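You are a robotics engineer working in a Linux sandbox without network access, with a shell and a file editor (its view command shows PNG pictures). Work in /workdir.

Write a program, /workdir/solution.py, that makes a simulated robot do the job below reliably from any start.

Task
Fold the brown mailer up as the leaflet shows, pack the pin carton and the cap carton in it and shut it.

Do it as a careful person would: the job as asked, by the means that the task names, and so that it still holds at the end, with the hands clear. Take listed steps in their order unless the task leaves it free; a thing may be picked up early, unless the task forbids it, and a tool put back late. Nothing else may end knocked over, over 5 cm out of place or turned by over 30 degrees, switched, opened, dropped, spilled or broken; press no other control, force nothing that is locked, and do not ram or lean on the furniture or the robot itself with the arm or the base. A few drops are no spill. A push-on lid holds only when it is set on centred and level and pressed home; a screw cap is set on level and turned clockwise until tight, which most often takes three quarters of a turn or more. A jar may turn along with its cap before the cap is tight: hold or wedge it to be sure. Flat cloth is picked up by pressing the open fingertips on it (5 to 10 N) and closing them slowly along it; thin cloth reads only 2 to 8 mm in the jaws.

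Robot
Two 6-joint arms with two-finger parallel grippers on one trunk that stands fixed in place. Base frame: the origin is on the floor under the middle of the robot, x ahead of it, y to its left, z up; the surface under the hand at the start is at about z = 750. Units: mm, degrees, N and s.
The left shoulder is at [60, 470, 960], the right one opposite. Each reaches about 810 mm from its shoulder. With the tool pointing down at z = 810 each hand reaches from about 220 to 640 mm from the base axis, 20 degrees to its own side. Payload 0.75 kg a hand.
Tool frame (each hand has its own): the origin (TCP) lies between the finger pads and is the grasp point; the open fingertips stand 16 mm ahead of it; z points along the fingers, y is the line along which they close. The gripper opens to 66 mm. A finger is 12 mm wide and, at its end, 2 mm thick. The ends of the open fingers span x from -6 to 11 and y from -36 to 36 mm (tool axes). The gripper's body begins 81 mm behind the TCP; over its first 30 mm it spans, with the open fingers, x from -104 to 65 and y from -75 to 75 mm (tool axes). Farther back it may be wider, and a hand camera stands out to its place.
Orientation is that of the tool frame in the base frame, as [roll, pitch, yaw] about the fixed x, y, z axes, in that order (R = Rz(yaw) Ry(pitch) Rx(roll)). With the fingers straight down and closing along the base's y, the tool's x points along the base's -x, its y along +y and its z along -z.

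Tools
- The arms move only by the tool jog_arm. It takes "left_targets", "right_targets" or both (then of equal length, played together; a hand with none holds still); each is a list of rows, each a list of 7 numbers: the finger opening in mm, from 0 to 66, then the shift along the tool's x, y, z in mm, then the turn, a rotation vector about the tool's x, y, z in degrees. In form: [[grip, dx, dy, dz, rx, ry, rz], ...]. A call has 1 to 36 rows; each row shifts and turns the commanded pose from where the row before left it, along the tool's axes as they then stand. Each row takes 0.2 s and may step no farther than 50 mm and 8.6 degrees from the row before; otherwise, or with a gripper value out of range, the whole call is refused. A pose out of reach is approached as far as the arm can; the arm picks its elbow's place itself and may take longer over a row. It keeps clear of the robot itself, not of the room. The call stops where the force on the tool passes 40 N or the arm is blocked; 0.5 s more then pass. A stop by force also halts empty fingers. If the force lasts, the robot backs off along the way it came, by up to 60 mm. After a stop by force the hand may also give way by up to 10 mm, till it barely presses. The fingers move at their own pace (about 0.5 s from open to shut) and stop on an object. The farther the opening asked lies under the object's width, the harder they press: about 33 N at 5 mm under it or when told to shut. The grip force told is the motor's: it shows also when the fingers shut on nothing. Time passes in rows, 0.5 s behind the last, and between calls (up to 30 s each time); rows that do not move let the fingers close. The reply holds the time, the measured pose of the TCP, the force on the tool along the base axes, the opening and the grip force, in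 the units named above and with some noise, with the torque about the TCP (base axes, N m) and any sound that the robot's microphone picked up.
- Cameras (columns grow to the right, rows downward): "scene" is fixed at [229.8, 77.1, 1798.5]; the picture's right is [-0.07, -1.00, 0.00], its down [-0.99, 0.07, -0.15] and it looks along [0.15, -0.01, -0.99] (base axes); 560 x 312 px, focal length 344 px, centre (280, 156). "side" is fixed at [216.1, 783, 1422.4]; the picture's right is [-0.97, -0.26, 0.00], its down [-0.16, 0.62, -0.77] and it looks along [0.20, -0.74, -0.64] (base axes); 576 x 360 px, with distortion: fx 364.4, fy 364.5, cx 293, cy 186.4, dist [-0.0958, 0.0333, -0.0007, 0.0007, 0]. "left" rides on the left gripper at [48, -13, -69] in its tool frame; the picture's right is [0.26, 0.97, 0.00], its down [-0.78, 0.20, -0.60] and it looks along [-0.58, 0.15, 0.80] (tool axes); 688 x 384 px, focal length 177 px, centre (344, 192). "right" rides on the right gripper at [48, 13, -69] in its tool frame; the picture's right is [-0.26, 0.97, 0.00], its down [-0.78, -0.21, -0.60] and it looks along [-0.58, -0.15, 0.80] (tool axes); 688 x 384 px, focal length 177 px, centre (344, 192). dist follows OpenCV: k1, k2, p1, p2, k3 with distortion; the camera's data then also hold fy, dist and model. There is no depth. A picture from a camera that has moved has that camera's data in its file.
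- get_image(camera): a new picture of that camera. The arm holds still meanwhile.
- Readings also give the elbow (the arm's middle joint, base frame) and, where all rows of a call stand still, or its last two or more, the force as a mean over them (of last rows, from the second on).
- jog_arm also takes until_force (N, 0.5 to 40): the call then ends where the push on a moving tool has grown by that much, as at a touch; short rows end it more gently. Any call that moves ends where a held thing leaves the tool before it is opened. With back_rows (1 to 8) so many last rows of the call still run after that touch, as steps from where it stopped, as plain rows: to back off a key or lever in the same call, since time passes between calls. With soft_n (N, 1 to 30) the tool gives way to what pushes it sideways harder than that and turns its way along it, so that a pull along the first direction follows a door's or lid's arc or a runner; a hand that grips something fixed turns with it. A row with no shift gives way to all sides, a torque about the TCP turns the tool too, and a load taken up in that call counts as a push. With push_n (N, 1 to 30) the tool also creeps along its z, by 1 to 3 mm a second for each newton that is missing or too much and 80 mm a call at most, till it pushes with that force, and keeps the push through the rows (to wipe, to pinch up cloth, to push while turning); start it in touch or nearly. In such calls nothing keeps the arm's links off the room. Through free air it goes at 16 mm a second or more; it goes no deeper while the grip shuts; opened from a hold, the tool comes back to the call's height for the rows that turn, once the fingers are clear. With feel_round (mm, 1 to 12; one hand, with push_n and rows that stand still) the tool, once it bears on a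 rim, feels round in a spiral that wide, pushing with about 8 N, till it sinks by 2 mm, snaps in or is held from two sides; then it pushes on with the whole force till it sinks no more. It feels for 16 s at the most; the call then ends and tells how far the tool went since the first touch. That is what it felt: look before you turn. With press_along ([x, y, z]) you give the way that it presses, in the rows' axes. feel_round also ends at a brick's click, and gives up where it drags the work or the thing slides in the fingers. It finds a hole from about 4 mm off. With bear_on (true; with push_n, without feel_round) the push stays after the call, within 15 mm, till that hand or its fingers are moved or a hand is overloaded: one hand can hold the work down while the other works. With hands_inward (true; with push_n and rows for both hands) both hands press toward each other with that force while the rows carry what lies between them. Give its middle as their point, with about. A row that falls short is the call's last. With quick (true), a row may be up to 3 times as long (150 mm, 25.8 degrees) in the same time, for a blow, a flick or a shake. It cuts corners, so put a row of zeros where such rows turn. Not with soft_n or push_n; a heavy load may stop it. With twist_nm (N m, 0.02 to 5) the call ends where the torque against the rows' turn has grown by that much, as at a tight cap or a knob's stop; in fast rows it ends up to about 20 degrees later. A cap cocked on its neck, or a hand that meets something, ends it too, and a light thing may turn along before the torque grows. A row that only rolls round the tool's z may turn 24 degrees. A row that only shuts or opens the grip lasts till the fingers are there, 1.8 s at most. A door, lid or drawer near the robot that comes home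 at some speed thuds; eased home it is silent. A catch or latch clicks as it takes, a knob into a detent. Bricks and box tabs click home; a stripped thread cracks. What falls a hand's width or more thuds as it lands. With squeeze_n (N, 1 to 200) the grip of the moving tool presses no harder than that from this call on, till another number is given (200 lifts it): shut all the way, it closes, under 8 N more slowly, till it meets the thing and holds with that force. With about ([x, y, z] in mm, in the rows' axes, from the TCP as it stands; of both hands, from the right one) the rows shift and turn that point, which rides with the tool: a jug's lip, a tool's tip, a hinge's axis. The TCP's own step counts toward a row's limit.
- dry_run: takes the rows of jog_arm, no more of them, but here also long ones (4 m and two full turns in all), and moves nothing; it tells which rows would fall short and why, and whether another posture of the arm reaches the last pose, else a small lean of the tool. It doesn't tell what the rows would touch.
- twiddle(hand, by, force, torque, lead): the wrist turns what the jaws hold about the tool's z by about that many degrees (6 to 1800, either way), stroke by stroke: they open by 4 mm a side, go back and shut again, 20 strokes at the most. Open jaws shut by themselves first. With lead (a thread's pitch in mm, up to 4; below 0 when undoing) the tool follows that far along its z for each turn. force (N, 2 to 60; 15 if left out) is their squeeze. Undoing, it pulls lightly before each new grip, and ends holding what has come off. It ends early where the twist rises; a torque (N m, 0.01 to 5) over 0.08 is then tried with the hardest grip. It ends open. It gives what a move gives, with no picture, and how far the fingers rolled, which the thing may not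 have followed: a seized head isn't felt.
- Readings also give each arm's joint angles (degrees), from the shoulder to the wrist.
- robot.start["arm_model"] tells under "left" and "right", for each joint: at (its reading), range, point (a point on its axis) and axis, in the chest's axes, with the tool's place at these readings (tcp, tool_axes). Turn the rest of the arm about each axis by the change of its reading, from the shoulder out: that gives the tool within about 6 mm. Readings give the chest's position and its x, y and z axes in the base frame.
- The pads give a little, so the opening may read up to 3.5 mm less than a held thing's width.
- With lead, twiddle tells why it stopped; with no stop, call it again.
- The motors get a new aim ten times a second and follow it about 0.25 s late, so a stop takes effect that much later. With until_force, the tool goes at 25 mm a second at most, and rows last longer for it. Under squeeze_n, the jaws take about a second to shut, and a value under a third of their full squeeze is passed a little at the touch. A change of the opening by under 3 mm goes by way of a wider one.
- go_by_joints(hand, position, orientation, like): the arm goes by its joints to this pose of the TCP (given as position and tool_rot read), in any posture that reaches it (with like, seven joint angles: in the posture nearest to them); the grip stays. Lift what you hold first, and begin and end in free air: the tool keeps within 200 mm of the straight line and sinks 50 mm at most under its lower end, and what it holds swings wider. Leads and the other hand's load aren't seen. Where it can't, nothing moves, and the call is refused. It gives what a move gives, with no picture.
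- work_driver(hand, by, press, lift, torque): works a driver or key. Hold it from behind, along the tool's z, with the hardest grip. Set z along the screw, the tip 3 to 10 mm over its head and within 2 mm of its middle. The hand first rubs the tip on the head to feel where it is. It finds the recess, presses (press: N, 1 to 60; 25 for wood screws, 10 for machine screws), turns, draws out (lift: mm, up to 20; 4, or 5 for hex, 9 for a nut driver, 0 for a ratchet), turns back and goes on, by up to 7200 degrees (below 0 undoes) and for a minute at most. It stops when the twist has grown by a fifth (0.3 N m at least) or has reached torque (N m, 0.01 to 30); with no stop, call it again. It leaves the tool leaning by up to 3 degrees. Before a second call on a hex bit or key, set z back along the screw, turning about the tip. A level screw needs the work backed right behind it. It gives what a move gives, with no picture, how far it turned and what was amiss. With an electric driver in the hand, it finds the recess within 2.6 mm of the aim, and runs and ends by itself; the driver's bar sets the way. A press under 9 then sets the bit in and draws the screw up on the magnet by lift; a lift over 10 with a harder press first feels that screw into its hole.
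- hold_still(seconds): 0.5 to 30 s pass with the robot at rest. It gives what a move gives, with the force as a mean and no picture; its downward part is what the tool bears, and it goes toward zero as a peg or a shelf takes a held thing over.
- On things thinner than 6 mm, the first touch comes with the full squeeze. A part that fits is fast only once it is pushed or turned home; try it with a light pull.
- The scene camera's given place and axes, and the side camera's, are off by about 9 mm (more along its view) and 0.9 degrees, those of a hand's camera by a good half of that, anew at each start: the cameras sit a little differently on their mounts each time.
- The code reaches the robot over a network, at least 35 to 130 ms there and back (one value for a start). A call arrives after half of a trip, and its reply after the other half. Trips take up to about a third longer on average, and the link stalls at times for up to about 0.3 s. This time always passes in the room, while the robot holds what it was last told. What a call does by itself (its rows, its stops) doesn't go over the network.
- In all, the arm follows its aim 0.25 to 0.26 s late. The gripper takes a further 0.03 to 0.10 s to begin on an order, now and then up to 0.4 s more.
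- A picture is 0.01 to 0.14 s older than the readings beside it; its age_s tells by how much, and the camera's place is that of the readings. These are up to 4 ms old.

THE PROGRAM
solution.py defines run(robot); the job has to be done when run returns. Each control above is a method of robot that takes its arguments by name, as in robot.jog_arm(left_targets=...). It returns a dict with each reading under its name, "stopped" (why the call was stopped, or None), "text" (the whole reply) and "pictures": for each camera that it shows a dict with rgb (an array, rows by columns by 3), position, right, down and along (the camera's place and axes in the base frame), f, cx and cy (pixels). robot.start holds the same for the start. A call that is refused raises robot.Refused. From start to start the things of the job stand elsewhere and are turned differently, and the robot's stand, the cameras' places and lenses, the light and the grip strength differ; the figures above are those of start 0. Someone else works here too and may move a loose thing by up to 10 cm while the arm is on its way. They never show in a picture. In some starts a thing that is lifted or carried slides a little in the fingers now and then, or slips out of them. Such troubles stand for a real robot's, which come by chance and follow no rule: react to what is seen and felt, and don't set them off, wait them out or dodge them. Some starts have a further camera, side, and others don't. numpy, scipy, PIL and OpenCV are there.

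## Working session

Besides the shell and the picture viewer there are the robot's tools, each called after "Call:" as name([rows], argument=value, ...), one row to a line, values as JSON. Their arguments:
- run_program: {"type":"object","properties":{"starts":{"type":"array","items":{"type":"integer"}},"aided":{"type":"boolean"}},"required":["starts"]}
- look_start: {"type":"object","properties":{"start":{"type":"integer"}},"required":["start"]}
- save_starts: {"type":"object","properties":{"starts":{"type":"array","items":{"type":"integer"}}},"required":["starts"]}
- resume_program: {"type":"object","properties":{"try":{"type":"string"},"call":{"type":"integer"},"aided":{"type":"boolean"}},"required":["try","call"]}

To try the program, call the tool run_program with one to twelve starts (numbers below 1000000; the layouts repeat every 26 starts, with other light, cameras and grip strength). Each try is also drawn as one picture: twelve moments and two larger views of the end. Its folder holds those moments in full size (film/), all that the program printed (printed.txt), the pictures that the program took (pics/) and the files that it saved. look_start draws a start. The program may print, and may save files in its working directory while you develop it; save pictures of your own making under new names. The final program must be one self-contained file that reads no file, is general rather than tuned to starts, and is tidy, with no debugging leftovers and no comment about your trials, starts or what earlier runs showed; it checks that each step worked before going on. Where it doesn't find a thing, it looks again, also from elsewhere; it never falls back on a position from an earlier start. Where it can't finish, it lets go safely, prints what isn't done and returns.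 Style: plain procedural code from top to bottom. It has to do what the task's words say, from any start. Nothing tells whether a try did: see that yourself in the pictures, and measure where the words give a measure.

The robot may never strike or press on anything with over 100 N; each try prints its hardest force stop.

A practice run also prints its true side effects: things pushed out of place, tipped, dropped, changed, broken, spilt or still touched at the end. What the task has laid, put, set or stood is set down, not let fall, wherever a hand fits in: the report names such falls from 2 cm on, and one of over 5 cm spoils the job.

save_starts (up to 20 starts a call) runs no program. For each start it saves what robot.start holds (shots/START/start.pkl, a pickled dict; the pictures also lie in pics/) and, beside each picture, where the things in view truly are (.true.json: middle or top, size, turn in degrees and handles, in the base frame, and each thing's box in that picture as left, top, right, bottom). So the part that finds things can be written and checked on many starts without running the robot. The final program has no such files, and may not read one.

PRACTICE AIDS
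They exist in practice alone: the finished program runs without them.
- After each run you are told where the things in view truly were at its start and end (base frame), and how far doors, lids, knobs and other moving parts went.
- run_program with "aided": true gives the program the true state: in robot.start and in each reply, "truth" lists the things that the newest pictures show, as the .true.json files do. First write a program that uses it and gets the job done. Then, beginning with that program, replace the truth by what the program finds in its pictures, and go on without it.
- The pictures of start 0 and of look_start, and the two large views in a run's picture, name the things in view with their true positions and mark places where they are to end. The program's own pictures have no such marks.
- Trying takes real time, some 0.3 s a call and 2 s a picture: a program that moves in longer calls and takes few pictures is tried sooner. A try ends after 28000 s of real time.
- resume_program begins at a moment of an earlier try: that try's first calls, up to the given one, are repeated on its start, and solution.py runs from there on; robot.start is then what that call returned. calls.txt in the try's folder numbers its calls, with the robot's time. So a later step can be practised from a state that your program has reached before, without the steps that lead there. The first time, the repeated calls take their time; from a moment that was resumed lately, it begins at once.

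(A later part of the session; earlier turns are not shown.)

```bash
cd /workdir && cat src/c_fold.py
```

```text
# ---------------------------------------------------------------- handling the card

HOME = np.array([378.0, 0.0, 0.0])                          # where both arms reach all of the box


def on_flap(crease, outwards, radius, degrees, behind=0.0):
    """A point of a flap that is hinged on the table at crease and lay towards outwards; behind is off its outer face."""
    return np.array([*crease, CARD / 2]) + swing(outwards, degrees, radius, -behind)


def swing(outwards, degrees, along=0.0, across=0.0):
    """A vector given along a rising flap, from its crease outwards, and across it, the way it folds."""
    out, cos, sin = heading(outwards), np.cos(np.radians(degrees)), np.sin(np.radians(degrees))
    return along * (cos * out + sin * UP) + across * (cos * UP - sin * out)


def on_panel(panel, point, angles, behind=0.0):
    """Where a point of the flat blank is at these fold angles; behind is off the panel's outer face."""
    rotation, origin = panel_poses(angles)[panel]
    return rotation @ [*point, -behind] + origin


def handle(panel, point, inwards, angles, flip=1):
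    """The pose of a hand that pinches a panel at a point of the flat blank, fingers pointing towards inwards."""
    rotation, origin = panel_poses(angles)[panel]
    along = heading(inwards)
    return rotation @ [*point, CARD / 2] + origin, rotation @ np.stack([np.cross(flip * UP, along), flip * UP, along], 1)


def hold(hand, spot, rotation, force, grip=0):
    """Press the fingertips on the card, so that it stays put while the other hand folds."""
    spot = np.array([*spot, CARD])
    move(hand, [way(spot + 10 * UP - 25 * rotation[:, 2], rotation, grip)], pace=35)
    move(hand, [way(spot + 8 * UP)], pace=12)
    move(hand, [way(spot, push=-force * UP)], pace=3); tell('hold', hand)


def let_go(hand, rise=70):
    move(hand, [way(push=np.zeros(3)), way(where(hand) + 10 * UP), way(where(hand) + 10 * UP + rise * backwards(hand))], pace=15)


def pin_floor(hand):
    rotation = own(hand, 92, 46, 180)
    jump(hand, (15, 170 * SIDE[hand], 95), rotation, grip=0)
    check_place()
    move(hand, [way((20, 120 * SIDE[hand], 45), rotation)], pace=30)
    hold(hand, (21, 67 * SIDE[hand]), rotation, 15)


def pin_side(hand):
    rotation = own(hand, 90, 40, 90)
    jump(hand, (0, 200 * SIDE[hand], 90), rotation, grip=66)
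    hold(hand, (0, 144 * SIDE[hand]), rotation, 15, 66)


def drag(goal, tolerance):
    """Press both hands on the flat blank, either side of its middle, and slide it over the table to goal = (x, y, yaw)."""
    spots = {hand: np.array([80, 105 * side, CARD]) for hand, side in SIDE.items()}
    postures = [(65, 18, 180), (85, 33, 180), (115, 28, 180), (100, 40, 180)]
    for _ in range(3):
        if np.abs((STATE['box'] - goal) / tolerance).max() < 1:
            return
        leans = {}
        for hand in SIDE:
            easy = [each for each in (own(hand, *posture) for posture in postures)
                    if all(within_reach(hand, to_base(spots[hand] + rise * UP, box), each)
                           for box in np.linspace(STATE['box'], goal, 5) for rise in (0, 40))]
            require(easy, 'the mailer lies out of reach')
            leans[hand] = easy[0]
            jump(hand, spots[hand] + (0, 50 * SIDE[hand], 110), box_axes().T @ leans[hand], grip=0)
        check_place()
        for hand in SIDE:
            hold(hand, spots[hand][:2], box_axes().T @ leans[hand], 10)
        touched = {hand: where(hand) for hand in SIDE}
        boxes = np.linspace(STATE['box'], goal, 3 + int(np.linalg.norm((STATE['box'] - goal) * (1, 1, 2.4)) / 7))
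        paths, pulls = {}, {}
        for hand in SIDE:
            points = np.array([to_box(to_base(spots[hand], box)) for box in boxes])
            pulls[hand] = [4.2 * step / np.linalg.norm(step) - 10 * UP for step in np.diff(points, axis=0)]
            paths[hand] = plan(hand, [way(push=pulls[hand][0])] + [way(point, push=pull) for point, pull in zip(points[1:], pulls[hand])])
        play(paths)
        STATE['box'] = np.array(goal, float); tell('dragged', 'left'); tell('', 'right')
        short = {hand: np.clip(touched[hand] - where(hand), -15, 15) * (1, 1, 0) for hand in SIDE}
        play({hand: plan(hand, [way(spots[hand] + share * short[hand]) for share in (0.4, 0.8, 1.2)] + [way(), way()]
                         + [way(spots[hand], push=-10 * UP)], pace=30) for hand in SIDE}); tell('dragged', 'left'); tell('', 'right')
        for hand in SIDE:
            let_go(hand, 90)
            jump(hand, (0, 280 * SIDE[hand], 170), own(hand, 90, 30, 180))
        locate()
    require(np.abs((STATE['box'] - goal) / tolerance).max() < 1.6, 'the mailer did not slide into place')


def slide_by_lid(goal, tolerance):
    """Pinch the upright lid from the side and slide the mailer by it to goal = (x, y, yaw)."""
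    for _ in range(3):
        if np.abs((STATE['box'] - goal) / tolerance).max() < 1:
            return
        hand = 'left' if STATE['box'][1] > -40 else 'right'
        point, rotation = handle('lid', (160, 58 * SIDE[hand]), -108 * SIDE[hand], STATE['angles'], SIDE[hand])
        jump(hand, point - 170 * rotation[:, 2], rotation, grip=50)
        check_place()
        move(hand, [way(point, rotation)], pace=20)
        move(hand, [way(grip=12), way(grip=0), way(), way()], pace=10); tell('lid pinch', hand)
        STATE['box'] = np.array(goal, float)
        move(hand, [way(point + UP, rotation)], pace=9); tell('slid', hand)
        move(hand, [way(grip=40), way(), way(point - 170 * rotation[:, 2])], pace=20)
        locate()
    require(np.abs((STATE['box'] - goal) / tolerance).max() < 1.6, 'the mailer did not slide into place')


def peel(hand, crease, outwards, length, rotation, force):
    """Bend a flat flap up a little: the lower fingertip slides along the table, leans on its edge and lifts it by friction."""
    out = heading(outwards)
    finger = -1 if rotation[2, 1] > 0 else 1
    edge = on_flap(crease, outwards, length + 1, 0)
    move(hand, [way(edge + 10 * out + 30 * UP, rotation, 66)], finger, pace=35)
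    move(hand, [way(edge + 10 * out + 6 * UP)], finger, pace=12)
    move(hand, [way(edge + 9 * out - UP, push=-3 * UP)], finger, pace=3); tell('down', hand, finger)
    bias = (where(hand, finger) - edge)[2] * UP
    move(hand, [way(edge + bias, push=-3 * UP - 2.5 * out), way(push=-2.5 * UP - (force + 1.5) * out)], finger, pace=3); tell('edge', hand, finger)
    gap = (where(hand, finger) - edge) @ out
    bias += np.clip(gap, -4, 4) * out
    move(hand, [way(edge + bias), way(edge + bias + 4 * UP, push=-force * out)], finger, pace=1); tell('lift', hand, finger)
    move(hand, [way(on_flap(crease, outwards, length + 1, each) + bias, push=swing(outwards, each, -force, 1))
                for each in range(8, 49, 4)], finger, pace=2.5)
    sunk = (on_flap(crease, outwards, length + 1, 48) + bias - where(hand, finger)) @ swing(outwards, 48, 1); tell('peel %.1f' % sunk, hand, finger)
    pause(2)
    move(hand, [way(push=np.zeros(3)), way(on_flap(crease, outwards, length + 18, 36))], finger, pace=10); tell('set', hand, finger)
    return sunk < 13 or gap < -16


# ---------------------------------------------------------------- the back and front walls

def swing_back_wall():
    """The right hand takes the lid by its wing and swings lid and back wall far over; card keeps only part of a fold."""
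    def grasp(degrees, inwards):
        angles = {'back wall': degrees, 'lid': np.interp(degrees, [50, 130], [0, -8]), 'right wing': np.interp(degrees, [0, 70], [45, 0])}
        return handle('right wing', (170, -87), inwards, angles, -1)

    jump('left', (150, 60, 110), tilted(90, 40))
    jump('right', (173, -150, 110), tilted(-90, 35), -1)
    check_place()
    hold('left', (168, 20), tilted(90, 40), 18)
    require(any(peel('right', (175, -76.9), -90, 49.5, tilted(-90, 35), 7) for _ in range(3)), 'the wing did not come up')
    move('right', [way((160, -170, 90), grip=44)], -1)
    point, rotation = grasp(0, 80)
    jump('right', (160, -170, 90), rotation, 1)
    move('right', [way((168, -143, 8))], 1, pace=15)
    move('right', [way((168, -140, 0), push=-2 * UP), way((170, -105, 0)), way((170, -95, 4), push=np.zeros(3)), way((170, -86, 7)),
                   way(grip=10)], 1, pace=5)
    move('right', [way(point, rotation, 0)], pace=5); tell('clamp', 'right')
    let_go('left')
    move('left', [way((0, 142, 60), own('left', 90, 40, 90), 66)], pace=30)
    hold('left', (0, 142), own('left', 90, 40, 90), 15, 66)
    move('right', [way(*grasp(each, 80)) for each in range(5, 26, 5)]
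         + [way(grip=10), way(), way(), way(*grasp(30, 110)), way(grip=0), way(), way()]
         + [way(*grasp(each, 110), push=swing(0, each, 0, each / 70)) for each in range(35, 136, 5)], pace=11); tell('140', 'right')
    pause(6)
    move('right', [way(*grasp(each, 110), push=np.zeros(3)) for each in range(130, 76, -5)] + [way(grip=40), way((60, -190, 160))], pace=15); tell('back', 'right')
    STATE['angles'].update({'back wall': 72, 'right wing': 12})


def press_back_wall():
    """Press the back wall over from behind, farther than the lid can lever it."""
    def at(degrees, b=66, behind=4, rise=0, force=0):
        towards, lean = (np.interp(degrees, [80, 105, 140], values) for values in ([60, 48, 40], [57, 48, 30]))
        return way(on_panel('back wall', (103, -b), {'back wall': degrees}, behind) + rise * UP, own('right', towards, lean, 180), 0,
                   swing(0, degrees, 0, force))

    start = min(angle('back wall'), 80)
    jump('right', (20, -240, 130), own('right', 70, 50, 180), grip=0)
    move('right', [at(start, 190, 22, 30), at(start, 120, 20), at(start, 66, 14)], pace=25); tell('behind', 'right')
    move('right', [at(each, force=each / 100) for each in np.linspace(start, 139, 11)], pace=6); tell('140', 'right')
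    move('right', [way(where('right') + swing(0, 140, 0, 10), push=swing(0, 158, 0, 12))], pace=3); tell('147', 'right')
    pause(10)
    move('right', [at(each) for each in range(140, 85, -6)] + [at(84, 66, 12), at(84, 130, 18), at(84, 200, 20, 50)], pace=15); tell('back', 'right')
    STATE['angles'].update({'back wall': 86, 'left back ear': -10, 'right back ear': -10})


def raise_back_wall():
    stands = [one_of('back wall', 0, 20, 40, 55, 70, 80, 88)]
    locate(None, stands)
    if angle('back wall') < 30:
        STATE['angles'] = {}
        drag((max(326, STATE['first x'] - 50), 0, 0), (10, 14, 4))
        swing_back_wall()
    else:
        pin_side('left')
    locate('right', stands)
    require(angle('back wall') > 30, 'the back wall did not come up')
    press_back_wall()
    locate('right', stands)
    require(angle('back wall') > 78, 'the back wall springs back too far')
    let_go('left')


def swing_front_wall(stands):
    crease = (-51.5, 24)

    def at(degrees, force):
        lean, grip = (np.interp(degrees, [5, 40, 70, 115], values) for values in ([18, 30, 38, 50], [66, 66, 55, 26]))
        return way(on_flap(crease, 180, 47, degrees), tilted(180, lean, -90), grip, swing(180, degrees, 0, force))

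    steepest = [each for each in (26, 20, 14) if within_reach('right', to_base((-92, 24, 12)), box_axes() @ tilted(180, each, -90))]
    rotation = tilted(180, max(steepest + [6]), -90); tell('lean %s' % steepest)
    jump('right', (-110, -150, 130), rotation, 1, 66)
    move('right', [way((-112, 24, 85))], 1, pace=40)
    if angle('front wall') < 10:
        move('left', [way(push=(-2, 0, -23))])
        for _ in range(3):
            raised = peel('right', crease, 180, 58.9, rotation, 5)
            locate(None, stands)
            if raised:
                break
        move('left', [way(push=-17 * UP)])
    move('right', [way((-124, 24, 45)), way((-122, 24, 20), tilted(180, 14, -90)), way((-120, 24, 4))], 1, pace=10)
    move('right', [way((-117, 24, 0.5), push=-2 * UP), way((-104, 24, 0.5), tilted(180, 18, -90))], 1, pace=3); tell('low', 'right', 1)
    move('right', [at(each, each / 70) for each in range(4, 45, 5)], 1, pace=5); tell('44', 'right', 1)
    move('right', [at(each, each / 70) for each in range(50, 141, 5)] + [at(143, 6)], 1, pace=7); tell('140', 'right', 1)
    pause(9)
    move('right', [at(140, 0), way(on_flap(crease, 180, 52, 115, 2), grip=50), way(on_flap(crease, 180, 60, 80, 6), grip=66),
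                   way((-90, 10, 110)), way((-80, -150, 140))], 1, pace=12); tell('front', 'right', 1)


def raise_front_wall():
    stands = [one_of('front wall', 0, 25, 45, 60, 75, 87)]
    locate(None, stands)
    slide_by_lid((max(405, STATE['first x'] + 40), 0, 0), (12, 18, 5))
    pin_floor('left')
    locate('right', stands)
    swing_front_wall(stands)
    locate('right', stands)
    require(angle('front wall') > 78, 'the front wall does not stand')
    STATE['angles'].update({'left front ear': -12, 'right front ear': -12})
    let_go('left', 130)
    rest('left')


# ---------------------------------------------------------------- the ears and the side walls

def press_down(hand, force):
    """With a wall in the fingers: slide the box home if it has strayed, and press it on the table."""
    if np.abs((STATE['box'] - HOME) / (12, 12, 3.5)).max() > 1:
        position, rotation = STATE[hand]['goal']
        point, rotation = to_box(position + rotation @ fingertip(0, 0)), box_axes().T @ rotation
        STATE['box'] = HOME
        move(hand, [way(point, rotation)], pace=7)
    move(hand, [way(push=-force * UP)]); tell('press', hand)


def front_wall_grasp(hand, degrees):
    point, rotation = handle('front wall', (-88, 34 * SIDE[hand]), -32 * SIDE[hand], {'front wall': degrees}, SIDE[hand])
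    return point + 16 * rotation[:, 2], rotation


def clamp_front_wall(hand, degrees):
    """Pinch the front wall from above and press it down, which holds the box and leaves its inside free."""
    if STATE[hand]['holds'] != 'front wall':
        free_hand(OTHER[hand])
        locate()
        point, rotation = front_wall_grasp(hand, 86)
        jump(hand, point - 146 * rotation[:, 2] - (10, 0, 0), rotation, grip=50)
        check_place()
        move(hand, [way(point - 86 * rotation[:, 2] - (6, 0, 0), rotation)], pace=30)
        move(hand, [way(point)], pace=15)
        move(hand, [way(grip=12), way(grip=0), way(), way()], pace=10); tell('clamp', hand)
        STATE[hand]['holds'] = 'front wall'
        press_down(hand, 19)
    move(hand, [way(*front_wall_grasp(hand, degrees))], pace=2)
    STATE['angles']['front wall'] = degrees


def free_hand(hand):
    if STATE[hand]['holds']:
        release(hand)
    rest(hand)


def fold_ear(hand, end):
    panel, side = hand + ' %s ear' % end, SIDE[hand]

    def at(degrees, behind=4, shift=(0, 0, 0)):
        radius = np.interp(degrees, [30, 80, 110, 145], [31, 26, 30, 38])
        spot = (51.5 + np.interp(degrees, [-10, 60, 150], [10, 19, 13]) if end == 'back' else -65, side * (84.8 + radius))
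        towards = np.interp(degrees, [0, 60], [78, 106])
        rotation = own(hand, towards, 54, towards - 3) if end == 'back' else own(hand, np.interp(degrees, [0, 60], [98, 90]), 47, 195)
        return way(on_panel(panel, spot, {**STATE['angles'], panel: degrees}, behind) + np.array(shift) * [1, side, 1], rotation, 0)

    jump(hand, *at(-20, 30, (0, 120, 90))[:2], grip=0)
    move(hand, [at(-20, 30, (0, 80, 45)), at(-20, 30, (0, 40, 8)), at(-20, 30, (0, 9, 0))], pace=30)
    for first in range(-18, 120, 56):
        move(hand, [at(each) for each in range(first, first + 57, 8)], pace=7); tell('%d' % (first + 56), hand)
        require(np.linalg.norm(lag(hand)) < 17, 'the %s jams' % panel)
    STATE['angles'][panel] = 85
    pause(7)
    move(hand, [at(125, 6), at(105, 7), at(85, 8), at(76, 12, (0, 12, 2)), at(76, 12, (0, 80, 55)), at(76, 12, (0, 120, 100))], pace=12); tell(panel, hand)


def fold_ears(hand):
    ears = [one_of(hand + ' %s ear' % end, 85, 10, -10) for end in ('back', 'front')]
    clamp_front_wall(OTHER[hand], 86)
    locate(hand, ears)
    if angle('back wall') < 81:
        prop_back_wall(hand)
    for end in ('back', 'front'):
        if angle(hand + ' %s ear' % end) < 50:
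            fold_ear(hand, end)
    locate(hand, ears)
    require(all(angle(hand + ' %s ear' % end) > 50 for end in ('back', 'front')), 'an ear still stands out')


def prop_back_wall(hand):
    """Push the lid's wing forwards until the back wall stands upright."""
    def at(degrees, b=100):
        return way(on_panel('lid', (172, SIDE[hand] * b), {'back wall': degrees}, 5), own(hand, 72, 62, 180), 0)

    start = min(62, angle('back wall') - 14)
    jump(hand, *at(start, 210)[:2], grip=0)
    move(hand, [at(start)], pace=25)
    move(hand, [at(80), at(95)], pace=7); tell('prop', hand)
    move(hand, [at(80)], pace=2)
    move(hand, [at(72), at(72, 210)], pace=25); tell('nudged', hand)
    STATE['angles']['back wall'] = 87


def side_wall(hand, outer, top, inner):
    return {hand + ' outer wall': outer, hand + ' wall top': top, hand + ' inner wall': inner}


def side_wall_way(hand, outer, top, inner, reach, lean, tilt, grip):
    """The waypoint at which the outer finger bears on the inner wall; once the wall is up, the fingers straddle it."""
    point = on_panel(hand + ' inner wall', (tilt / 4, (154 + reach) * SIDE[hand]), side_wall(hand, outer, top, inner), 1)
    if outer == 90:
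        grip = min(55, (90 - SIDE[hand] * point[1]) / np.cos(np.radians(lean)) - 2)
    return way(point, turn([0, -tilt, 0]) @ own(hand, 90, lean, 180), grip)


def lift_side_wall(hand):
    """Get the fingertips under the side flap and push it up and over the ears."""
    side = SIDE[hand]
    jump(hand, (-22, 260 * side, 110), own(hand, 90, 33, 180), grip=66)
    for tries in range(3):
        if peel(hand, (-26, 152 * side), 90 * side, 58, own(hand, 90, 30, 180), 5) and tries:
            break
    move(hand, [way((-10, 230 * side, 40), own(hand, 90, 44, 180), 0), way((-10, 224 * side, 5))], -side, pace=15)
    move(hand, [way((-8, 220 * side, 1)), way((0, 201 * side, 1.2))], -side, pace=4); tell('low', hand, -side)
    move(hand, [side_wall_way(hand, *each) for each in (
        (0, 0, 9, 46, 46, 0, 0), (6, 4, 30, 44, 46, 0, 0), (25, 9, 38, 42, 46, 0, 0), (50, 12, 50, 40, 48, 0, 0),
        (64, 12, 62, 38, 48, 0, 55), (72, 12, 78, 36, 48, 0, 50), (90, 12, 82, 35, 35, 6, 0))], -side, pace=7); tell('over', hand, -side)
    choose([take('scene'), take(hand)], [side_wall(hand, 90, 50, 30), side_wall(hand, 0, 0, 0)])
    require(angle(hand + ' outer wall') > 0, 'the side flap did not come up')


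def lock_side_wall(hand):
    """Comb the inner wall down, pinch both and rock the hand: outwards lifts the tab over the floor, inwards presses it into its slot."""
    side = SIDE[hand]

    def at(lean, width, grip=0, height=24):
        return way((11, side * (89.5 - width / 2), height), turn([-side * lean, 0, 0]) @ turn([0, -36, 0]) @ tilted(0, 0), grip)

    STATE['locking'] = hand
    for each in ((90, 12, 104, 35, 27, 14, 0), (90, 12, 125, 37, 20, 22, 0), (90, 30, 125, 37, 11, 31, 0)):
        move(hand, [side_wall_way(hand, *each)], -side, pace=5); tell('comb', hand, -side)
    move(hand, [at(6, 28, 28, 26), at(0, 24, 24)], pace=5)
    move(hand, [way(grip=0), way(), way(), way()], pace=30); tell('pinch', hand)
    for out, back in ((5, -7), (10, -10), (12, -12)):
        move(hand, [at(out, 13)], pace=3); tell('out', hand)
        if opening(hand) < 14:
            move(hand, [at(0, 10), at(back, 10)], pace=3); tell('in', hand)
        if hand in STATE['locked']:
            break
    move(hand, [at(0, 10), at(0, 10, 30), at(5, 10, 30, 55), at(18, 6, 30, 78), way((-15, side * 150, 130))], pace=15); tell('locked', hand)


def roll_side_wall(hand):
    stands = [[side_wall(hand, *each) for each in ((88, 82, 98), (80, 45, 100), (55, 35, 40), (25, 10, 15), (0, 0, 0))]]
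    clamp_front_wall(OTHER[hand], 91)
    locate(hand, stands)
    if angle(hand + ' outer wall') < 70:
        STATE['locked'].discard(hand)
        if angle('back wall') < 85:
            prop_back_wall(hand)
        lift_side_wall(hand)
    elif hand not in STATE['locked']:
        point, rotation, grip, _ = side_wall_way(hand, 90, 12, 104, 35, 27, 14, 0)
        jump(hand, (-25, 130 * SIDE[hand], 130), rotation, -SIDE[hand], grip)
        move(hand, [way(point + 30 * UP)], -SIDE[hand])
    if hand not in STATE['locked']:
        lock_side_wall(hand)
        locate(hand, stands)
    require(hand in STATE['locked'] and angle(hand + ' outer wall') > 70, 'its tab did not click home')
    STATE['angles'].update(side_wall(hand, 90, 82, 98))
```

```bash
cd /workdir && cat src/d_pack.py src/e_shut.py
```

```text
# ---------------------------------------------------------------- the cartons

CARTONS = {'left': ('pin carton', 'blue', (80.0, 54.0, 17.0)), 'right': ('cap carton', 'orange', (66.0, 46.0, 18.0))}
SWEPT = ((230, 520, 265), (340, 410, 360), (200, 555, 215), (200, 650, 135))        # x from, x to and |y| of where the work passes low


def find_carton(view, hand, near, span, cell, yaws, lift=0.0):
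    """Search a picture for a carton's top, a coloured frame round a white label; gives (x, y, yaw) and a score."""
    _, colour, (length, width, height) = CARTONS[hand]
    half, reach = int(56 / cell), (np.array(span) / cell).astype(int)
    plan = plan_view(view, view[colour], height + lift, cell, near, half + reach)
    plan = cv2.morphologyEx(plan, cv2.MORPH_TOPHAT, cv2.getStructuringElement(cv2.MORPH_ELLIPSE, (int(27 / cell) | 1,) * 2))
    x, y = np.mgrid[-half:half + 1, -half:half + 1] * cell
    blur = max(cell, 0.6 * np.linalg.norm(camera_of(view, [*near[:2], 0])[1]) / view['lens'][0])
    best = (-1.0, None)
    for yaw in yaws:
        along, across = (np.abs(x * way[0] + y * way[1]) for way in (heading(yaw), heading(yaw + 90)))
        top, label = (np.clip(0.5 + np.minimum(share * length / 2 - along, share * width / 2 - across) / blur / 2.5, 0, 1)
                      for share in (1.0, 0.78))
        frame = (top - label - (top - label).mean()).astype(np.float32)
        power = cv2.matchTemplate(plan ** 2, np.ones_like(frame), cv2.TM_CCORR)
        scores = cv2.matchTemplate(plan, frame, cv2.TM_CCORR) / np.sqrt((power + 0.002 * frame.size) * (frame ** 2).sum())
        row, column = np.unravel_index(np.argmax(scores), scores.shape)
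        if scores[row, column] > best[0]:
            best = (scores[row, column], np.array([near[0] + cell * (row - reach[0]), near[1] + cell * (column - reach[1]), yaw]))
    return best[1], best[0]


def seek_carton(hand):
    """Where a carton lies on the table, seen from above or else by a hand's camera."""
    for camera in ('scene', hand, OTHER[hand]):
        if camera in SIDE:
            jump(camera, to_box((400, 270 * SIDE[camera], TABLE + 280)), box_axes().T @ own(camera, 90, 0, 90), grip=66)
        place, score = find_carton(take(camera), hand, (440, 0), (240, 590), 3.0, range(0, 180, 6)); tell('seek %s %.2f' % (f0(place), score))
        if camera in SIDE:
            rest(camera)
        if score > (0.55 if camera in SIDE else 0.42):
            return place
    raise Trouble('the %s is not to be seen' % CARTONS[hand][0])


def sight_carton(hand, near):
    """A close look with the hand's own camera at a carton on the table."""
    view = take(hand)
    place = find_carton(view, hand, near, (120, 120), 3.0, near[2] + np.arange(-90, 90, 6))[0]
    place, score = find_carton(view, hand, place, (7, 7), 1.0, place[2] + np.arange(-6, 7, 1.5)); tell('sight %s %.2f' % (f0(place - near), score))
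    require(score > 0.5, 'the %s is not under the hand' % CARTONS[hand][0])
    return place


def grasp_axes(yaw, tilt):
    """Fingers closing across a carton whose length lies along yaw; the camera is at that end and the body leans away from it."""
    return turn([0, 0, yaw]) @ turn([0, -tilt, 0]) @ tilted(0, 0, 0)


def over(place, height, tilt, grip=None):
    """The waypoint of a hand that grasps a carton at place = (x, y, yaw) of the base frame."""
    return way(to_box((*place[:2], TABLE + height)), box_axes().T @ grasp_axes(place[2], tilt), grip)


def clear_of_box(point, rotation):
    """Whether the gripper, its fingertips at a point of the base frame, keeps off the box and its upright lid."""
    outline = np.vstack([GRIPPER, (GRIPPER + np.roll(GRIPPER, 2, 0)) / 2, [(-110, 0, -138), (3, 36, 16), (3, -36, 16)]])
    a, b, z = np.array([to_box(point + rotation @ (each - fingertip(0, 0))) for each in outline]).T
    walls = (np.abs(a) < 58) & (np.abs(b) < 95) & (z < 68)
    lid = (np.abs(a - 52) < 28) & (np.abs(b) < 140) & (z < 225)
    return angle('back wall') < 30 or not (walls | lid).any()


def graspable(hand, place, tilt):
    poses = [(np.array([*place[:2], TABLE + height]), grasp_axes(place[2], tilt)) for height in (5, 80)]
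    return all(within_reach(hand, *pose) and clear_of_box(*pose) for pose in poses)


def holding(hand):
    return abs(opening(hand) - CARTONS[hand][2][1]) < 6


def pick(hand, place, tilt):
    """Grasp the carton that lies at place and lift it a little."""
    jump(hand, *over(place, 85, tilt)[:2], grip=66)
    for height, slip in ((30, 20), (6, 8)):
        seen = sight_carton(hand, place)
        require(np.linalg.norm(seen - place) < slip, 'the %s has moved' % CARTONS[hand][0])
        place = seen
        move(hand, [over(place, height, tilt)], pace=0.4 * height + 4)
    require(lag(hand)[2] < 6, 'a finger came down on the %s' % CARTONS[hand][0])
    move(hand, [way(grip=CARTONS[hand][2][1] - 6), way(), way(), way()], pace=10); tell('grasp', hand)
    require(holding(hand), 'the %s is not in the fingers' % CARTONS[hand][0])
    STATE[hand]['holds'] = 'carton'
    move(hand, [over(place, 21, tilt)], pace=8); tell('lift', hand)


def in_the_way(hand, place, margin):
    length, width, _ = CARTONS[hand][2]
    for along, across in np.mgrid[-0.5:0.6:0.5, -0.5:0.6:0.5].reshape(2, -1).T:
        x, y, _ = to_base((along * length, across * width, 0), place)
        spot = tuple(float(v) for v in to_box((x, y, TABLE))[:2])
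        if (any(near - margin < x < far + margin and abs(y) < wide + margin for near, far, wide in SWEPT)
                or any(cv2.pointPolygonTest(np.array(each, np.float32), spot, True) > -margin for each in OUTLINES.values())):
            return True
    return False


def park(hand, place):
    """Carry a carton, low over the table, to where it is out of the hands' way and lies well for packing.

    The table may end on the left, and cables lie on the right, so it goes little farther out than it was."""
    side = SIDE[hand]
    widest = np.clip(place[1] + 25, 268, 390) if hand == 'left' else 345
    spots = [np.array([x, side * y, side * yaw]) for x in range(470, 590, 15) for y in np.arange(widest, 245, -15) for yaw in (40, 15, 90)]
    spots.sort(key=lambda spot: np.linalg.norm(spot[:2] - place[:2]) + 3 * max(0, spot[0] - 500))
    for spot in [each for each in spots if graspable(hand, each, 12) and not in_the_way(hand, each, 9)][:6]:
        for tilt in (12, -12, 0, 24, -24, 34, -34):
            for swivel in (spot[2] - place[2] + 90) % 180 - np.array([90, 270, -90]):
                for yaw in (place[2], place[2] + 180):
                    route = np.linspace([*place[:2], yaw], [*spot[:2], yaw + swivel], 13)
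                    if abs(swivel) < 140 and all(graspable(hand, each, tilt) for each in route):
                        pick(hand, route[0], tilt)
                        move(hand, [over(each, 21, tilt) for each in route[3::3]], pace=14)
                        require(holding(hand), 'the %s slipped out of the fingers' % CARTONS[hand][0])
                        move(hand, [over(route[-1], 5.5, tilt)], pace=4); tell('parked', hand)
                        STATE[hand]['holds'] = None
                        move(hand, [way(grip=66), way(), way(), over(route[-1], 85, tilt)], pace=15)
                        rest(hand)
                        return
    raise Trouble('the %s lies out of reach' % CARTONS[hand][0])


def clear_carton(hand):
    """See that a carton lies out of the way of the folding."""
    locate()
    place = seek_carton(hand)
    if in_the_way(hand, place, 3):
        park(hand, place)
        require(not in_the_way(hand, seek_carton(hand), -5), 'it does not lie where it was put')


def packed(view, hand):
    """Where a carton lies in the box, in the mailer's frame; None if it is not in it."""
    place, score = find_carton(view, hand, STATE['box'], (45, 75), 1.5, STATE['box'][2] + np.arange(-90, 90, 6), CARD); tell('packed %s %.2f' % (f0(to_box((*place[:2], TABLE))), score))
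    point = to_box((*place[:2], TABLE))
    return point if score > 0.5 and abs(point[0]) < 30 and abs(point[1]) < 60 else None


def look_inside(hand):
    jump(hand, (-45, 130 * SIDE[hand], 170), own(hand, 120, 38, 110), grip=66)
    return take(hand)


def stow(hand, lift):
    """Carry the held carton over the side wall and set it down on its half of the floor, or lift mm higher."""
    side, width = SIDE[hand], CARTONS[hand][2][1]
    rotation = grasp_axes(0, 12)
    b = side * (54.5 - width / 2)
    move(hand, [way((np.clip(where(hand)[0], 10, 130), side * 295, 24), rotation), way((10, side * 190, 24))], pace=16)
    check_place()
    move(hand, [way((0, side * 160, 80), rotation), way((0, b + side * 3, 80))], pace=20); tell('above', hand)
    require(holding(hand), 'the %s slipped out of the fingers' % CARTONS[hand][0])
    tip = where(hand)
    place, score = find_carton(take(hand), hand, to_base(tip), (30, 8), 1.5, STATE['box'][2] + np.arange(-9, 10, 3), tip[2] - 6)
    a = 1 + (np.clip(tip[0] - to_box((*place[:2], TABLE))[0], -22, 16) if score > 0.4 else 0); tell('held %.1f %.2f' % (a, score))
    move(hand, [way((a, b + side * 3, 26 + lift)), way((a, b, 14 + lift)), way((a, b, 7.5 + lift))], pace=6); tell('down', hand)
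    require(lag(hand)[2] < 9, 'the %s caught on something' % CARTONS[hand][0])
    STATE[hand]['holds'] = None
    move(hand, [way(grip=width + 4), way(), way()], pace=6); tell('open', hand)
    move(hand, [way((a, b, 32 + lift))], pace=6)
    move(hand, [way((-5, b + side * 3, 90)), way((-30, side * 150, 130))], pace=20); tell('out', hand)


def pack(hand):
    for each in SIDE:
        free_hand(each)
    locate()
    if np.abs((STATE['box'] - HOME) / (20, 20, 7)).max() > 1:
        clamp_front_wall('left' if STATE['box'][1] > 0 else 'right', 88)
        for each in SIDE:
            free_hand(each)
    locate(hand)
    view = look_inside(hand)
    if packed(view, hand) is None:
        other = packed(view, OTHER[hand])
        rest(hand)
        for _ in range(2):
            place = seek_carton(hand)
            place[2] = SIDE[hand] * ((SIDE[hand] * place[2] + 50) % 180 - 50)
            if graspable(hand, place, 12):
                break
            park(hand, place)
        pick(hand, place, 12)
        stow(hand, 18 if other is not None and SIDE[hand] * other[1] > -16 else 0)
        locate(hand)
        require(packed(look_inside(hand), hand) is not None, 'it is not seen in the box')
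    rest(hand)

# ---------------------------------------------------------------- the lid

def clamp_side_wall(hand):
    """Pinch a finished side wall from the front and press it down."""
    side = SIDE[hand]
    rotation = turn([side * 3, 0, 0]) @ tilted(180, 40)
    point = np.array([-4, side * 85, 41])
    free_hand(OTHER[hand])
    locate()
    jump(hand, point - 120 * rotation[:, 2] + [0, side * 70, 0], rotation, grip=34)
    check_place()
    move(hand, [way(point - 100 * rotation[:, 2], rotation), way(point)], pace=18)
    move(hand, [way(grip=16), way(grip=0), way(), way()], pace=10)
    require(5 < opening(hand) < 15, 'the side wall is not in the fingers')
    STATE[hand]['holds'] = 'side wall'
    press_down(hand, 15)


def fold_tuck(hand):
    """Pinch the tuck flap's end from the side and roll the wrist."""
    side, start = SIDE[hand], int(angle('tuck flap'))

    def at(degrees, grip, out=0):
        point, rotation = handle('tuck flap', (243, 55 * side), -108 * side, {**STATE['angles'], 'tuck flap': degrees}, side)
        return way(point - out * rotation[:, 2] + 2 * UP, rotation, grip)

    jump(hand, *at(start, 56, 130)[:2], grip=56)
    move(hand, [at(start, 56 if start < 30 else 36)], pace=20)
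    move(hand, [at(start, 12), at(start, 0), way(), way()], pace=10); tell('pinch', hand)
    move(hand, [at(each, 0) for each in np.linspace(start, 125, 25)], pace=9); tell('125', hand)
    pause(6)
    move(hand, [at(each, 0) for each in range(120, 74, -5)] + [at(75, 24), way(), at(75, 24, 40), at(75, 24, 130)], pace=14); tell('tuck', hand)
    STATE['angles']['tuck flap'] = 72


def fold_wing(hand):
    """The front finger of the open hand sweeps the wing round; then the hand closes over wing and lid, like a peg."""
    side = SIDE[hand]
    rotation = own(hand, 90, 72, 90)
    front = 1 if rotation[0, 1] < 0 else -1

    def at(a, b, grip=66):
        return way((a, side * b, 112), rotation, grip)

    jump(hand, (86, 215 * side, 130), rotation, front, 66)
    move(hand, [at(86, 110)], front, pace=20)
    move(hand, [at(40, 108), at(10, 102)], front, pace=6); tell('forward', hand, front)
    move(hand, [at(5, 90), at(8, 75), at(18, 58, 60), at(28, 47, 45)], front, pace=5); tell('round', hand, front)
    move(hand, [at(38, 47, 19), way()], front, pace=4); tell('peg', hand, front)
    pause(8)
    move(hand, [at(24, 52, 50), at(16, 75, 60), at(16, 100, 60), at(16, 200, 60)], front, pace=10); tell('wing', hand, front)
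    STATE['angles'].update({hand + ' wing': 88, 'back wall': 88, 'lid': 0})


def fold_flaps(hand):
    """Fold the wing on this hand's side, and the tuck flap if it still stands up."""
    flaps = [one_of('tuck flap', 0, 25, 50, 72), one_of(hand + ' wing', 0, 15, 40, 65, 88)]
    clamp_side_wall(OTHER[hand])
    locate(hand, flaps)
    if angle('tuck flap') < 55:
        fold_tuck(hand)
    if angle(hand + ' wing') < 75:
        fold_wing(hand)
    locate(hand, flaps)
    require(angle('tuck flap') > 55 and angle(hand + ' wing') > 75, 'they spring back too far')


def pin_ridge(hand):
    """Press the shut fingers across the top of a side wall, at its front end, where the wing comes last."""
    side = SIDE[hand]
    rotation = own(hand, 90, 64, 90)
    jump(hand, (-39, side * 170, 115), rotation, grip=0)
    check_place()
    move(hand, [way((-39, side * 100, 82), rotation), way((-39, side * 69, 78))], pace=15)
    move(hand, [way((-39, side * 69, 65)), way(push=-12 * UP)], pace=3); tell('ridge', hand)


def lid_slope():
    """How far the lid has come down: 0 is upright, 90 is shut."""
    return angle('back wall') + angle('lid') - 90


def straddle(slope, tuck, spare=0, out=0):
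    """The waypoint at which one of the right hand's fingertips lies on the lid and the other on the tuck flap."""
    angles = {**STATE['angles'], 'lid': slope + 90 - angle('back wall'), 'tuck flap': tuck}
    rear, front = (on_panel(panel, (a, -25), angles) for panel, a in (('lid', 178), ('tuck flap', 242)))
    lean = np.degrees(np.arctan2(rear[2] - front[2], rear[0] - front[0]))
    rotation = turn([0, -lean, 0]) @ own('right', 90, np.interp(slope, [5, 54], [55, 0]), 90)
    return way((rear + front) / 2 - out * rotation[:, 2], rotation, min(66, np.linalg.norm(rear - front) + spare))


def steer_lid(stages):
    """Lead the straddled lid and tuck flap through pairs of angles, making up for how far the hand trails."""
    lead = np.zeros(3)
    for slope, tuck in stages:
        if slope > lid_slope() - 4:
            point, rotation, grip, _ = straddle(slope, tuck)
            move('right', [way(point + lead, rotation, grip)], pace=5); tell('%d %d %s' % (slope, tuck, f0(where('right') - point)), 'right')
            require(where('right')[2] - point[2] < 14, 'the lid caught on the box')
            lead = np.clip(lead + 0.8 * (point - where('right')), -10, 10)
            STATE['angles'].update({'back wall': 91, 'lid': slope - 1, 'tuck flap': tuck})


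def lower_lid():
    """Bring the lid down with the tuck flap bent under it, so that flap and wings go inside."""
    held = lid_slope() < 28
    if held:
        pin_ridge('left')
        locate('right', here=True)
    point, rotation, grip, _ = straddle(lid_slope(), angle('tuck flap'), 20, 110)
    jump('right', point, rotation, grip=grip)
    move('right', [straddle(lid_slope(), angle('tuck flap'), 20)], pace=15); tell('round', 'right')
    steer_lid([(4, 80), (14, 94), (24, 104), (30, 109), (34, 112)])
    if held:
        tell('holder', 'left')
        move('left', [way(push=np.zeros(3)), way((-42, 76, 74)), way((-42, 170, 110))], pace=10)
    locate('left')
    steer_lid([(40, 116), (47, 118), (55, 119), (63, 119), (69, 117), (72, 116)])
    locate('left', here=True)
    rest('left')


def press_lid():
    """Press the lid home with the rear finger of the open hand."""
    rotation = own('right', 90, 0, 90)
    rear = 1 if rotation[0, 1] > 0 else -1

    def at(slope, lean, grip, rise=0, push=None):
        angles = {**STATE['angles'], 'lid': slope + 90 - angle('back wall')}
        return way(on_panel('lid', (178, -14), angles) + rise * UP, turn([0, -lean, 0]) @ rotation, grip, push)

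    if where('right')[2] > 130:
        jump('right', *at(lid_slope(), 0, 66, 70)[:2], rear, 66)
    move('right', [at(max(77, lid_slope()), 12, 54), at(84, 0, 66)], rear, pace=4); tell('82', 'right', rear)
    move('right', [at(90, -5, 66, 0, -7 * UP)], rear, pace=3); tell('90', 'right', rear)
    pause(8)
    move('right', [way(push=np.zeros(3)), way(where('right', rear) + 20 * UP)], rear, pace=3)
    move('right', [way(where('right', rear) + 120 * UP)], rear); tell('end')


def shut_lid():
    stands = [[{'lid': lid, 'tuck flap': tuck} for lid in (0, 15, 30, 42, 52) for tuck in (60, 73)]
              + [{'lid': lid, 'tuck flap': tuck} for lid, tuck in ((66, 102), (78, 97), (90, 90))]]
    for hand in SIDE:
        free_hand(hand)
    locate('right', stands)
    if lid_slope() < 61:
        lower_lid()
    if lid_slope() < 85:
        press_lid()
        locate('right', stands)
    require(lid_slope() >= 85, 'it does not stay shut')
```

```bash
cd /workdir && cat src/f_main.py src/z_dev.py mk.sh lg tools/ed.py; cat tools/mock.py; cat /tmp/m4.py
```

```text
# ---------------------------------------------------------------- the job

def back_off():
    """Set down or let go of whatever the hands hold, and take them away."""
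    for hand in SIDE:
        try:
            if STATE[hand]['holds'] == 'carton' and holding(hand):
                tip = where(hand)
                if abs(tip[1]) < 170 and tip[2] > 30:
                    move(hand, [way((tip[0], tip[1], 85)), way((0, 190 * SIDE[hand], 85))])
                move(hand, [way((*where(hand)[:2], 6))], pace=8)
            if where(hand)[2] < 190:
                release(hand)
                move(hand, [way(where(hand) + (0, 40 * SIDE[hand], 40))])
        except Trouble as trouble:
            print('The %s hand could not draw back: %s' % (hand, trouble))
        STATE[hand]['holds'] = None
    try:
        for hand in SIDE:
            rest(hand)
        take_aim()
    except Trouble as trouble:
        print('The hands could not go to rest: %s' % trouble)


def attempt(title, step, *arguments):
    """Try a step a few times; each step begins by looking at how things stand and ends by checking its result."""
    for _ in range(4):
        try:
            step(*arguments)
            return True
        except Trouble as trouble:
            print('Trying to %s: %s' % (title, trouble)); tell()
            back_off()
    return False


def find_blank():
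    calibrate()
    STATE['first x'] = STATE['box'][0]


STEPS = [('find the blank', find_blank),
         ('move the pin carton aside', clear_carton, 'left'),
         ('move the cap carton aside', clear_carton, 'right'),
         ('raise the back wall', raise_back_wall),
         ('raise the front wall', raise_front_wall),
         ('fold in the right ears', fold_ears, 'right'),
         ('fold in the left ears', fold_ears, 'left'),
         ('roll the left side wall over', roll_side_wall, 'left'),
         ('roll the right side wall over', roll_side_wall, 'right'),
         ('pack the pin carton', pack, 'left'),
         ('pack the cap carton', pack, 'right'),
         ('fold the tuck flap and the left wing', fold_flaps, 'left'),
         ('fold the right wing', fold_flaps, 'right'),
         ('shut the lid', shut_lid)]


def run(robot):
    wake(robot)
    for number, step in enumerate(STEPS):
        if not attempt(*step):
            print('Not done: ' + '; '.join(each[0] for each in STEPS[number:]))
            return
    back_off()
    print('The mailer is folded, packed and shut.')

# ================= development only
import pickle, glob
np.set_printoptions(suppress=True, precision=1, linewidth=150)
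import builtins
say = builtins.print
def logprint(*a):
    with open('log.txt', 'a') as f: say(*a, file=f)
DEV = dict(n=0, log=[], truth={})
class Proxy:
    def __init__(s, r): s.r = r; s.start = r.start; s.Refused = r.Refused
    def __getattr__(s, k):
        def call(**kw):
            r = getattr(s.r, k)(**kw); DEV['n'] += 1
            DEV['truth'] = {t['name']: t for t in r.get('truth', [])} or DEV['truth']
            if k == 'get_image':
                pickle.dump((r, {a: b for a, b in STATE.items() if a not in ('robot', 'reply')}), open('p%d_%s.pkl' % (DEV['n'], kw['camera']), 'wb'))
            else:
                snd = [l[:200] for l in r['text'].split('\n') if any(w in l.lower() for w in ('sound', 'heard', 'short', 'reach', 'clear of'))]
                if snd: print('   #', DEV['n'], *snd)
                DEV['log'].append((DEV['n'], k, {h: dict(STATE[h]) for h in SIDE}, {a: b for a, b in r.items() if a not in ('pictures', 'text')}))
            return r
        return call
SH = {'left':'L','right':'R','front':'f','back':'b','outer':'out','inner':'in','wall':'','ear':'e','top':'top','lid':'lid','wing':'w','tuck':'tuck','flap':''}
def f0(v, n=0): return '(' + ' '.join('%.*f' % (n, x) for x in v) + ')'
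def parts():
    o = []; s = ''
    for n, t in DEV['truth'].items():
        if 'now' in t and abs(t['now']) > 1 and not any(w in n for w in DEV.get('hide', ())): o.append(''.join(SH[w] for w in n.split()[2:]) + '=%d' % round(t['now']))
        elif n == 'brown mailer':
            q = to_box(t['centre']); s = '[%d %d %d y%d%s] ' % (round(q[0]), round(q[1]), round(q[2]), round(t['yaw'] + 90 - STATE['box'][2]), ' t%d' % t['tilt'] if t['tilt'] > 1 else '')
    return s + ' '.join(sorted(o))
def felt(hand): return box_axes().T @ np.array(STATE['reply'][hand + '_ft_force'])
def tell(tag='', h=None, finger=0):
    s = '%d %s' % (DEV['n'], tag)
    if h:
        p, R = STATE[h]['goal']; g = to_box(p + R @ fingertip(finger, STATE[h]['grip'])); w = where(h, finger)
        s += ' %s%s e%s F%s' % (h[0], f0(w), f0(w - g, 1), f0(felt(h)))
        if STATE[h]['grip'] < STATE['reply'][h + '_grip_width'] - 1: s += ' g%.1f' % STATE['reply'][h + '_grip_width']
    print(s, parts())
def ang(n): return DEV['truth'].get('brown mailer '+n,{}).get('now',-999)
def pic(c, tag=''):
    STATE['robot'].get_image(camera=c); tell('pic ' + c + ' ' + tag)
def mark(name):
    pickle.dump(({a: b for a, b in STATE.items() if a not in ('robot', 'reply')}, DEV['n']), open('mark_%s.pkl' % name, 'wb')); print('== mark', name, 'call', DEV['n'])
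def rundir(run):
    r = str(run).split('.'); return glob.glob('/workdir/runs/%03d_' % int(r[0]) + ('start' + r[1] if r[1:] else '*'))[0]
def resume(robot, run, name):
    st, DEV['n'] = pickle.load(open(rundir(run) + '/mark_%s.pkl' % name, 'rb'))
    STATE.update(st); STATE.update(robot=Proxy(robot), reply=robot.start); DEV['truth'] = {t['name']: t for t in robot.start.get('truth', [])}
def begin(robot):
    wake(Proxy(robot)); DEV['truth'] = {t['name']: t for t in robot.start.get('truth', [])}
def run(robot):
    globals()['print'] = logprint
    try: trial(robot)
    except Trouble as e: say('TROUBLE', e); tell()
    finally: pickle.dump(DEV['log'], open('log.pkl', 'wb'))
def dry(hand, point, R, grip, finger):
    R = box_axes() @ R; p = to_base(point) - R @ fingertip(finger, grip); p0, R0 = read_pose(hand)
    r = STATE['robot'].r.dry_run(**{hand + '_targets': [[float(grip), *map(float, R0.T @ (p - p0)), *map(float, turn_of(R0.T @ R))]]})
    return r['text']
def retruth(off=(2,0)):
    t = DEV['truth']['brown mailer']; STATE['box'] = np.array([t['centre'][0]+off[0], t['centre'][1]+off[1], t['yaw']+90.])
def DEVHOOK(*a): pass
def resume_pic(robot, run, n):
    st = pickle.load(open(glob.glob(rundir(run) + '/p%d_*.pkl' % n)[0], 'rb'))[1]; DEV['n'] = n
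    STATE.update(st); STATE.update(robot=Proxy(robot), reply=robot.start); DEV['truth'] = {t['name']: t for t in robot.start.get('truth', [])}

def true_carton(hand):
    t = DEV['truth'][CARTONS[hand][0]]; return to_box(t['centre'])[:2], t['yaw'] - STATE['box'][2]
def cartons(): print('  ', *['%s%s y%d t%d' % (n[:3], f0(to_box(t['centre'])), t['yaw'] - STATE['box'][2], t['tilt']) for n, t in DEV['truth'].items() if 'carton' in n])

def report(views, share):
    s = 'LOC %s %s sh%.2f' % ('+'.join(v['name'][0] for v in views), f0(STATE['box'], 1), share)
    s += ' {' + ' '.join(''.join(SH[w] for w in n.split()) + '=%d' % round(a) for n, a in sorted(STATE['angles'].items()) if abs(a) > 2 and (len(views) > 1 or n.split()[0] not in SIDE)) + '}'
    tell(s)
def chain(robot, first=0, last=99, tries=4):
    import time
    t0 = time.time()
    for k, (title, step, *args) in enumerate(STEPS[first:last], first):
        n = 0
        for n in range(tries):
            try: step(*args); break
            except Trouble as e: print('!! %s: %s' % (title, e)); tell(); DEV.setdefault('fails', []).append('%d:%s' % (k, str(e)[:50])); back_off()
        else:
            print('GAVE UP', k, title); break
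        mark('s%d' % k)
    else:
        if last >= len(STEPS): back_off()
    say('SUMMARY step', k, 't', STATE['reply']['t'], 'real', int(time.time() - t0), DEV.get('fails', ''), parts())
#!/bin/bash
cat /workdir/src/[a-y]_*.py /workdir/src/z_dev.py - > /workdir/solution.py; python3 -m py_compile /workdir/solution.py
#!/bin/bash
# lg run.start from-mark to-mark [hide-regex]
d=$(ls -d /workdir/runs/$(printf %03d ${1%.*})_start${1#*.})
awk -v a="== mark s$2 " -v b="== mark s$3 " -v f=$2 'BEGIN{p=(f<0)} index($0,b){p=0} p{print} index($0,a){p=1}' $d/log.txt | sed -E "s/ ?\b(${4:-XXX})=-?[0-9]+//g" | cut -c1-${W:-175}
def ed(f,*pairs):
    p='/workdir/src/'+f+'.py'; s=open(p).read()
    for a,b in zip(pairs[::2],pairs[1::2]):
        assert s.count(a)==1,(s.count(a),a); s=s.replace(a,b)
    open(p,'w').write(s)
def fn(f,name,text):
    import re
    p='/workdir/src/'+f+'.py'; s=open(p).read()
    m=re.search(r'^def %s\(.*?(?=^\S|\Z)'%name,s.replace('\n\n\n#','\n\n\n#'),re.S|re.M) if False else None
    i=s.index('\ndef %s('%name)+1; m=re.search(r'\n\n\n(?=\S)',s[i:]); j=i+m.start() if m else len(s)
    open(p,'w').write(s[:i]+text.strip('\n')+(s[j:] if m else '\n'))
import sys,glob,traceback
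from scipy.spatial import cKDTree
exec(open('/workdir/tools/clear.py').read())
for f in sorted(glob.glob('/workdir/src/[c-y]_*.py')): exec(compile(open(f).read(),f,'exec'))
class Fake:
    Refused=RuntimeError
    def rep(s): return dict(stopped=None,text='',**{h+'_grip_width':max(1.8,STATE[h]['grip']) for h in SIDE},**{h+'_ft_force':[0,0,0] for h in SIDE})
    def __getattr__(s,k): return lambda **kw: s.rep()
def locate(hand=None,unsure=(),here=False):
    if hand and not here: jump(hand, *LOOK(hand), grip=66)
    return 0.1
LOOK=lambda hand:((10, 225 * SIDE[hand], 200), own(hand, 90, 50, 90))
def take(n): return None
def choose(v,c): STATE['angles'].update(c[0])
def opening(h): return {'carton':STATE[h]['grip']+5}.get(STATE[h]['holds'],max(8,STATE[h]['grip']))
def holding(h): return True
def after(name,fn):
    f=globals()[name]
    def g(*a):
        r=f(*a); fn(*a); return r
    globals()[name]=g
def lock_fix(h): STATE['locked'].add(h)
after('lock_side_wall',lock_fix)
after('swing_front_wall',lambda *a: STATE['angles'].update({'front wall':88}))
FOOT=[]
def true_joints(h): return inverse(h,*STATE[h]['goal'])
def tell(*a): pass
def f0(*a): return ''
pic=mark=tell
BOD={}
def pts(hand,p,R,g):
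    g=int(round(g/4)*4)
    if g not in BOD: BOD[g]={k:v[::2] for k,v in body(g).items()}
    B={k:v@R.T+p for k,v in BOD[g].items()}
    P=forward(hand,inverse(hand,p,R))[2]; ball=np.vstack([np.eye(3),-np.eye(3)])*35
    B['arm']=(np.linspace(P[3],P[2],8)[:,None]+ball).reshape(-1,3)
    return {k:(v-[*STATE['box'][:2],TABLE])@box_axes() for k,v in B.items()}
ONLY=None; LIM=8; SKIP=set()
def DEVHOOK(hand,st,finger):
    arm=STATE[hand]; kind='move'
    if finger is None:
        kind='JUMP'; q0=true_joints(hand); S=[(*forward(hand,q0+(st-q0)*t)[:2],arm['grip']) for t in np.linspace(0,1,14)]
    else: S=[s[:3] for s in st][::max(1,len(st)//14)]+[st[-1][:3]]
    o=OTHER[hand]; T=cKDTree(np.vstack(list(pts(o,*STATE[o]['goal'],STATE[o]['grip']).values())))
    poses=panel_poses(STATE['angles']); hit={}; qs=[]
    for i,(p,R,g) in enumerate(S):
        qs.append(inverse(hand,p,R))
        for k,P in pts(hand,p,R,g).items():
            low=P[P[:,2]<28]; FOOT.append((low@box_axes().T)[:,:2]+STATE['box'][:2])
            def note(n,d,lim):
                key=(k[0] if k[0] in 'tf' else k)+'/'+n
                if d<lim and d<hit.get(key,(99,))[0]: hit[key]=(d,i)
            if k[0] not in'tf' or kind=='JUMP': note('table',P[:,2].min(),LIM)
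            W=P@box_axes().T+[*STATE['box'][:2],0]; note('robot',np.hypot(np.maximum(W[:,0]-180,0),np.maximum(W[:,2]-105,0)).min(),32)
            note('OTHER',T.query(P)[0].min(),25)
            for n,ol in OUTLINES.items():
                if poses[n][0][2,2]>.999 and abs(poses[n][1][2])<1 or n in SKIP: continue
                note(n.replace('left ','L').replace('right ','R'),plate_dist((P-poses[n][1])@poses[n][0],ol).min(),LIM if kind=='move' else 20)
    qs=np.array(qs); w=[]
    if qs[:,2].min()<35: w.append('q3=%d'%qs[:,2].min())
    if abs(qs[:,3]).max()>158: w.append('q5=%d'%abs(qs[:,3]).max())
    if qs[:,4].min()<16 or qs[:,4].max()>112: w.append('q6=%d..%d'%(qs[:,4].min(),qs[:,4].max()))
    if abs(qs[:,5]).max()>158: w.append('q7=%d'%abs(qs[:,5]).max())
    fr=[f for f in traceback.extract_stack() if '/src/' in f.filename]
    if ONLY and kind!=ONLY: hit={k:v for k,v in hit.items() if k.split('/')[1] in('robot','OTHER')}
    if hit or w: print('>'.join('%s:%d'%(f.name,f.lineno) for f in fr[-2:]),hand[0],kind,*w,'; '.join('%s %d@%d'%(k,*v) for k,v in hit.items()))
def setup(box,angles={},**hands):
    STATE.clear(); STATE.update(robot=Fake(),box=np.zeros(3),angles=dict(angles),locking=None,locked=set())
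    for h in SIDE:
        R=tilted(0,0); g=(to_base((300,520*SIDE[h],230))-R@fingertip(0,0),R)
        STATE[h]=dict(offsets=np.zeros(6),aim=g,goal=g,grip=66.,push=np.zeros(3),holds=None)
    STATE['box']=np.array(box,float)
    for h,(p,R,g) in hands.items():
        R=box_axes()@R; G=(to_base(p)-R@fingertip(0,g),R); STATE[h].update(aim=G,goal=G,grip=g)
    STATE['reply']=STATE['robot'].rep()
exec(sys.stdin.read())
LOCK={**side_wall('left',90,82,98),**side_wall('right',90,82,98),'front wall':89,'back wall':87,**{s+' %s ear'%e:88 for s in SIDE for e in('back','front')}}
print('-- slide'); setup((326,0,0),{'back wall':86}); STATE['first x']=360; slide_by_lid((405,0,0),(12,18,5)); pin_floor('left'); ONLY='JUMP'; swing_front_wall([]); ONLY=None
print('-- slide r'); setup((326,-70,20),{'back wall':86}); ONLY='JUMP'; slide_by_lid((470,0,0),(12,18,5)); ONLY=None
for h,pl in (('left',(560,267,90)),('right',(560,-267,-90)),('left',(470,330,40)),('left',(383,189,0))):
    print('-- stow',h,pl); setup((380,0,0),{**LOCK,'right wing':14}); print(graspable(h,pl,12))
    R=grasp_axes(pl[2],12); STATE[h].update(goal=(np.array([*pl[:2],771])-R@fingertip(0,50),R),grip=50)
    find_carton=lambda *a:(np.zeros(3),0); stow(h,0)
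print('-- shut'); setup((380,0,0),{**LOCK,'left wing':88,'right wing':88,'tuck flap':72}); locate('right'); lower_lid(); press_lid()
```

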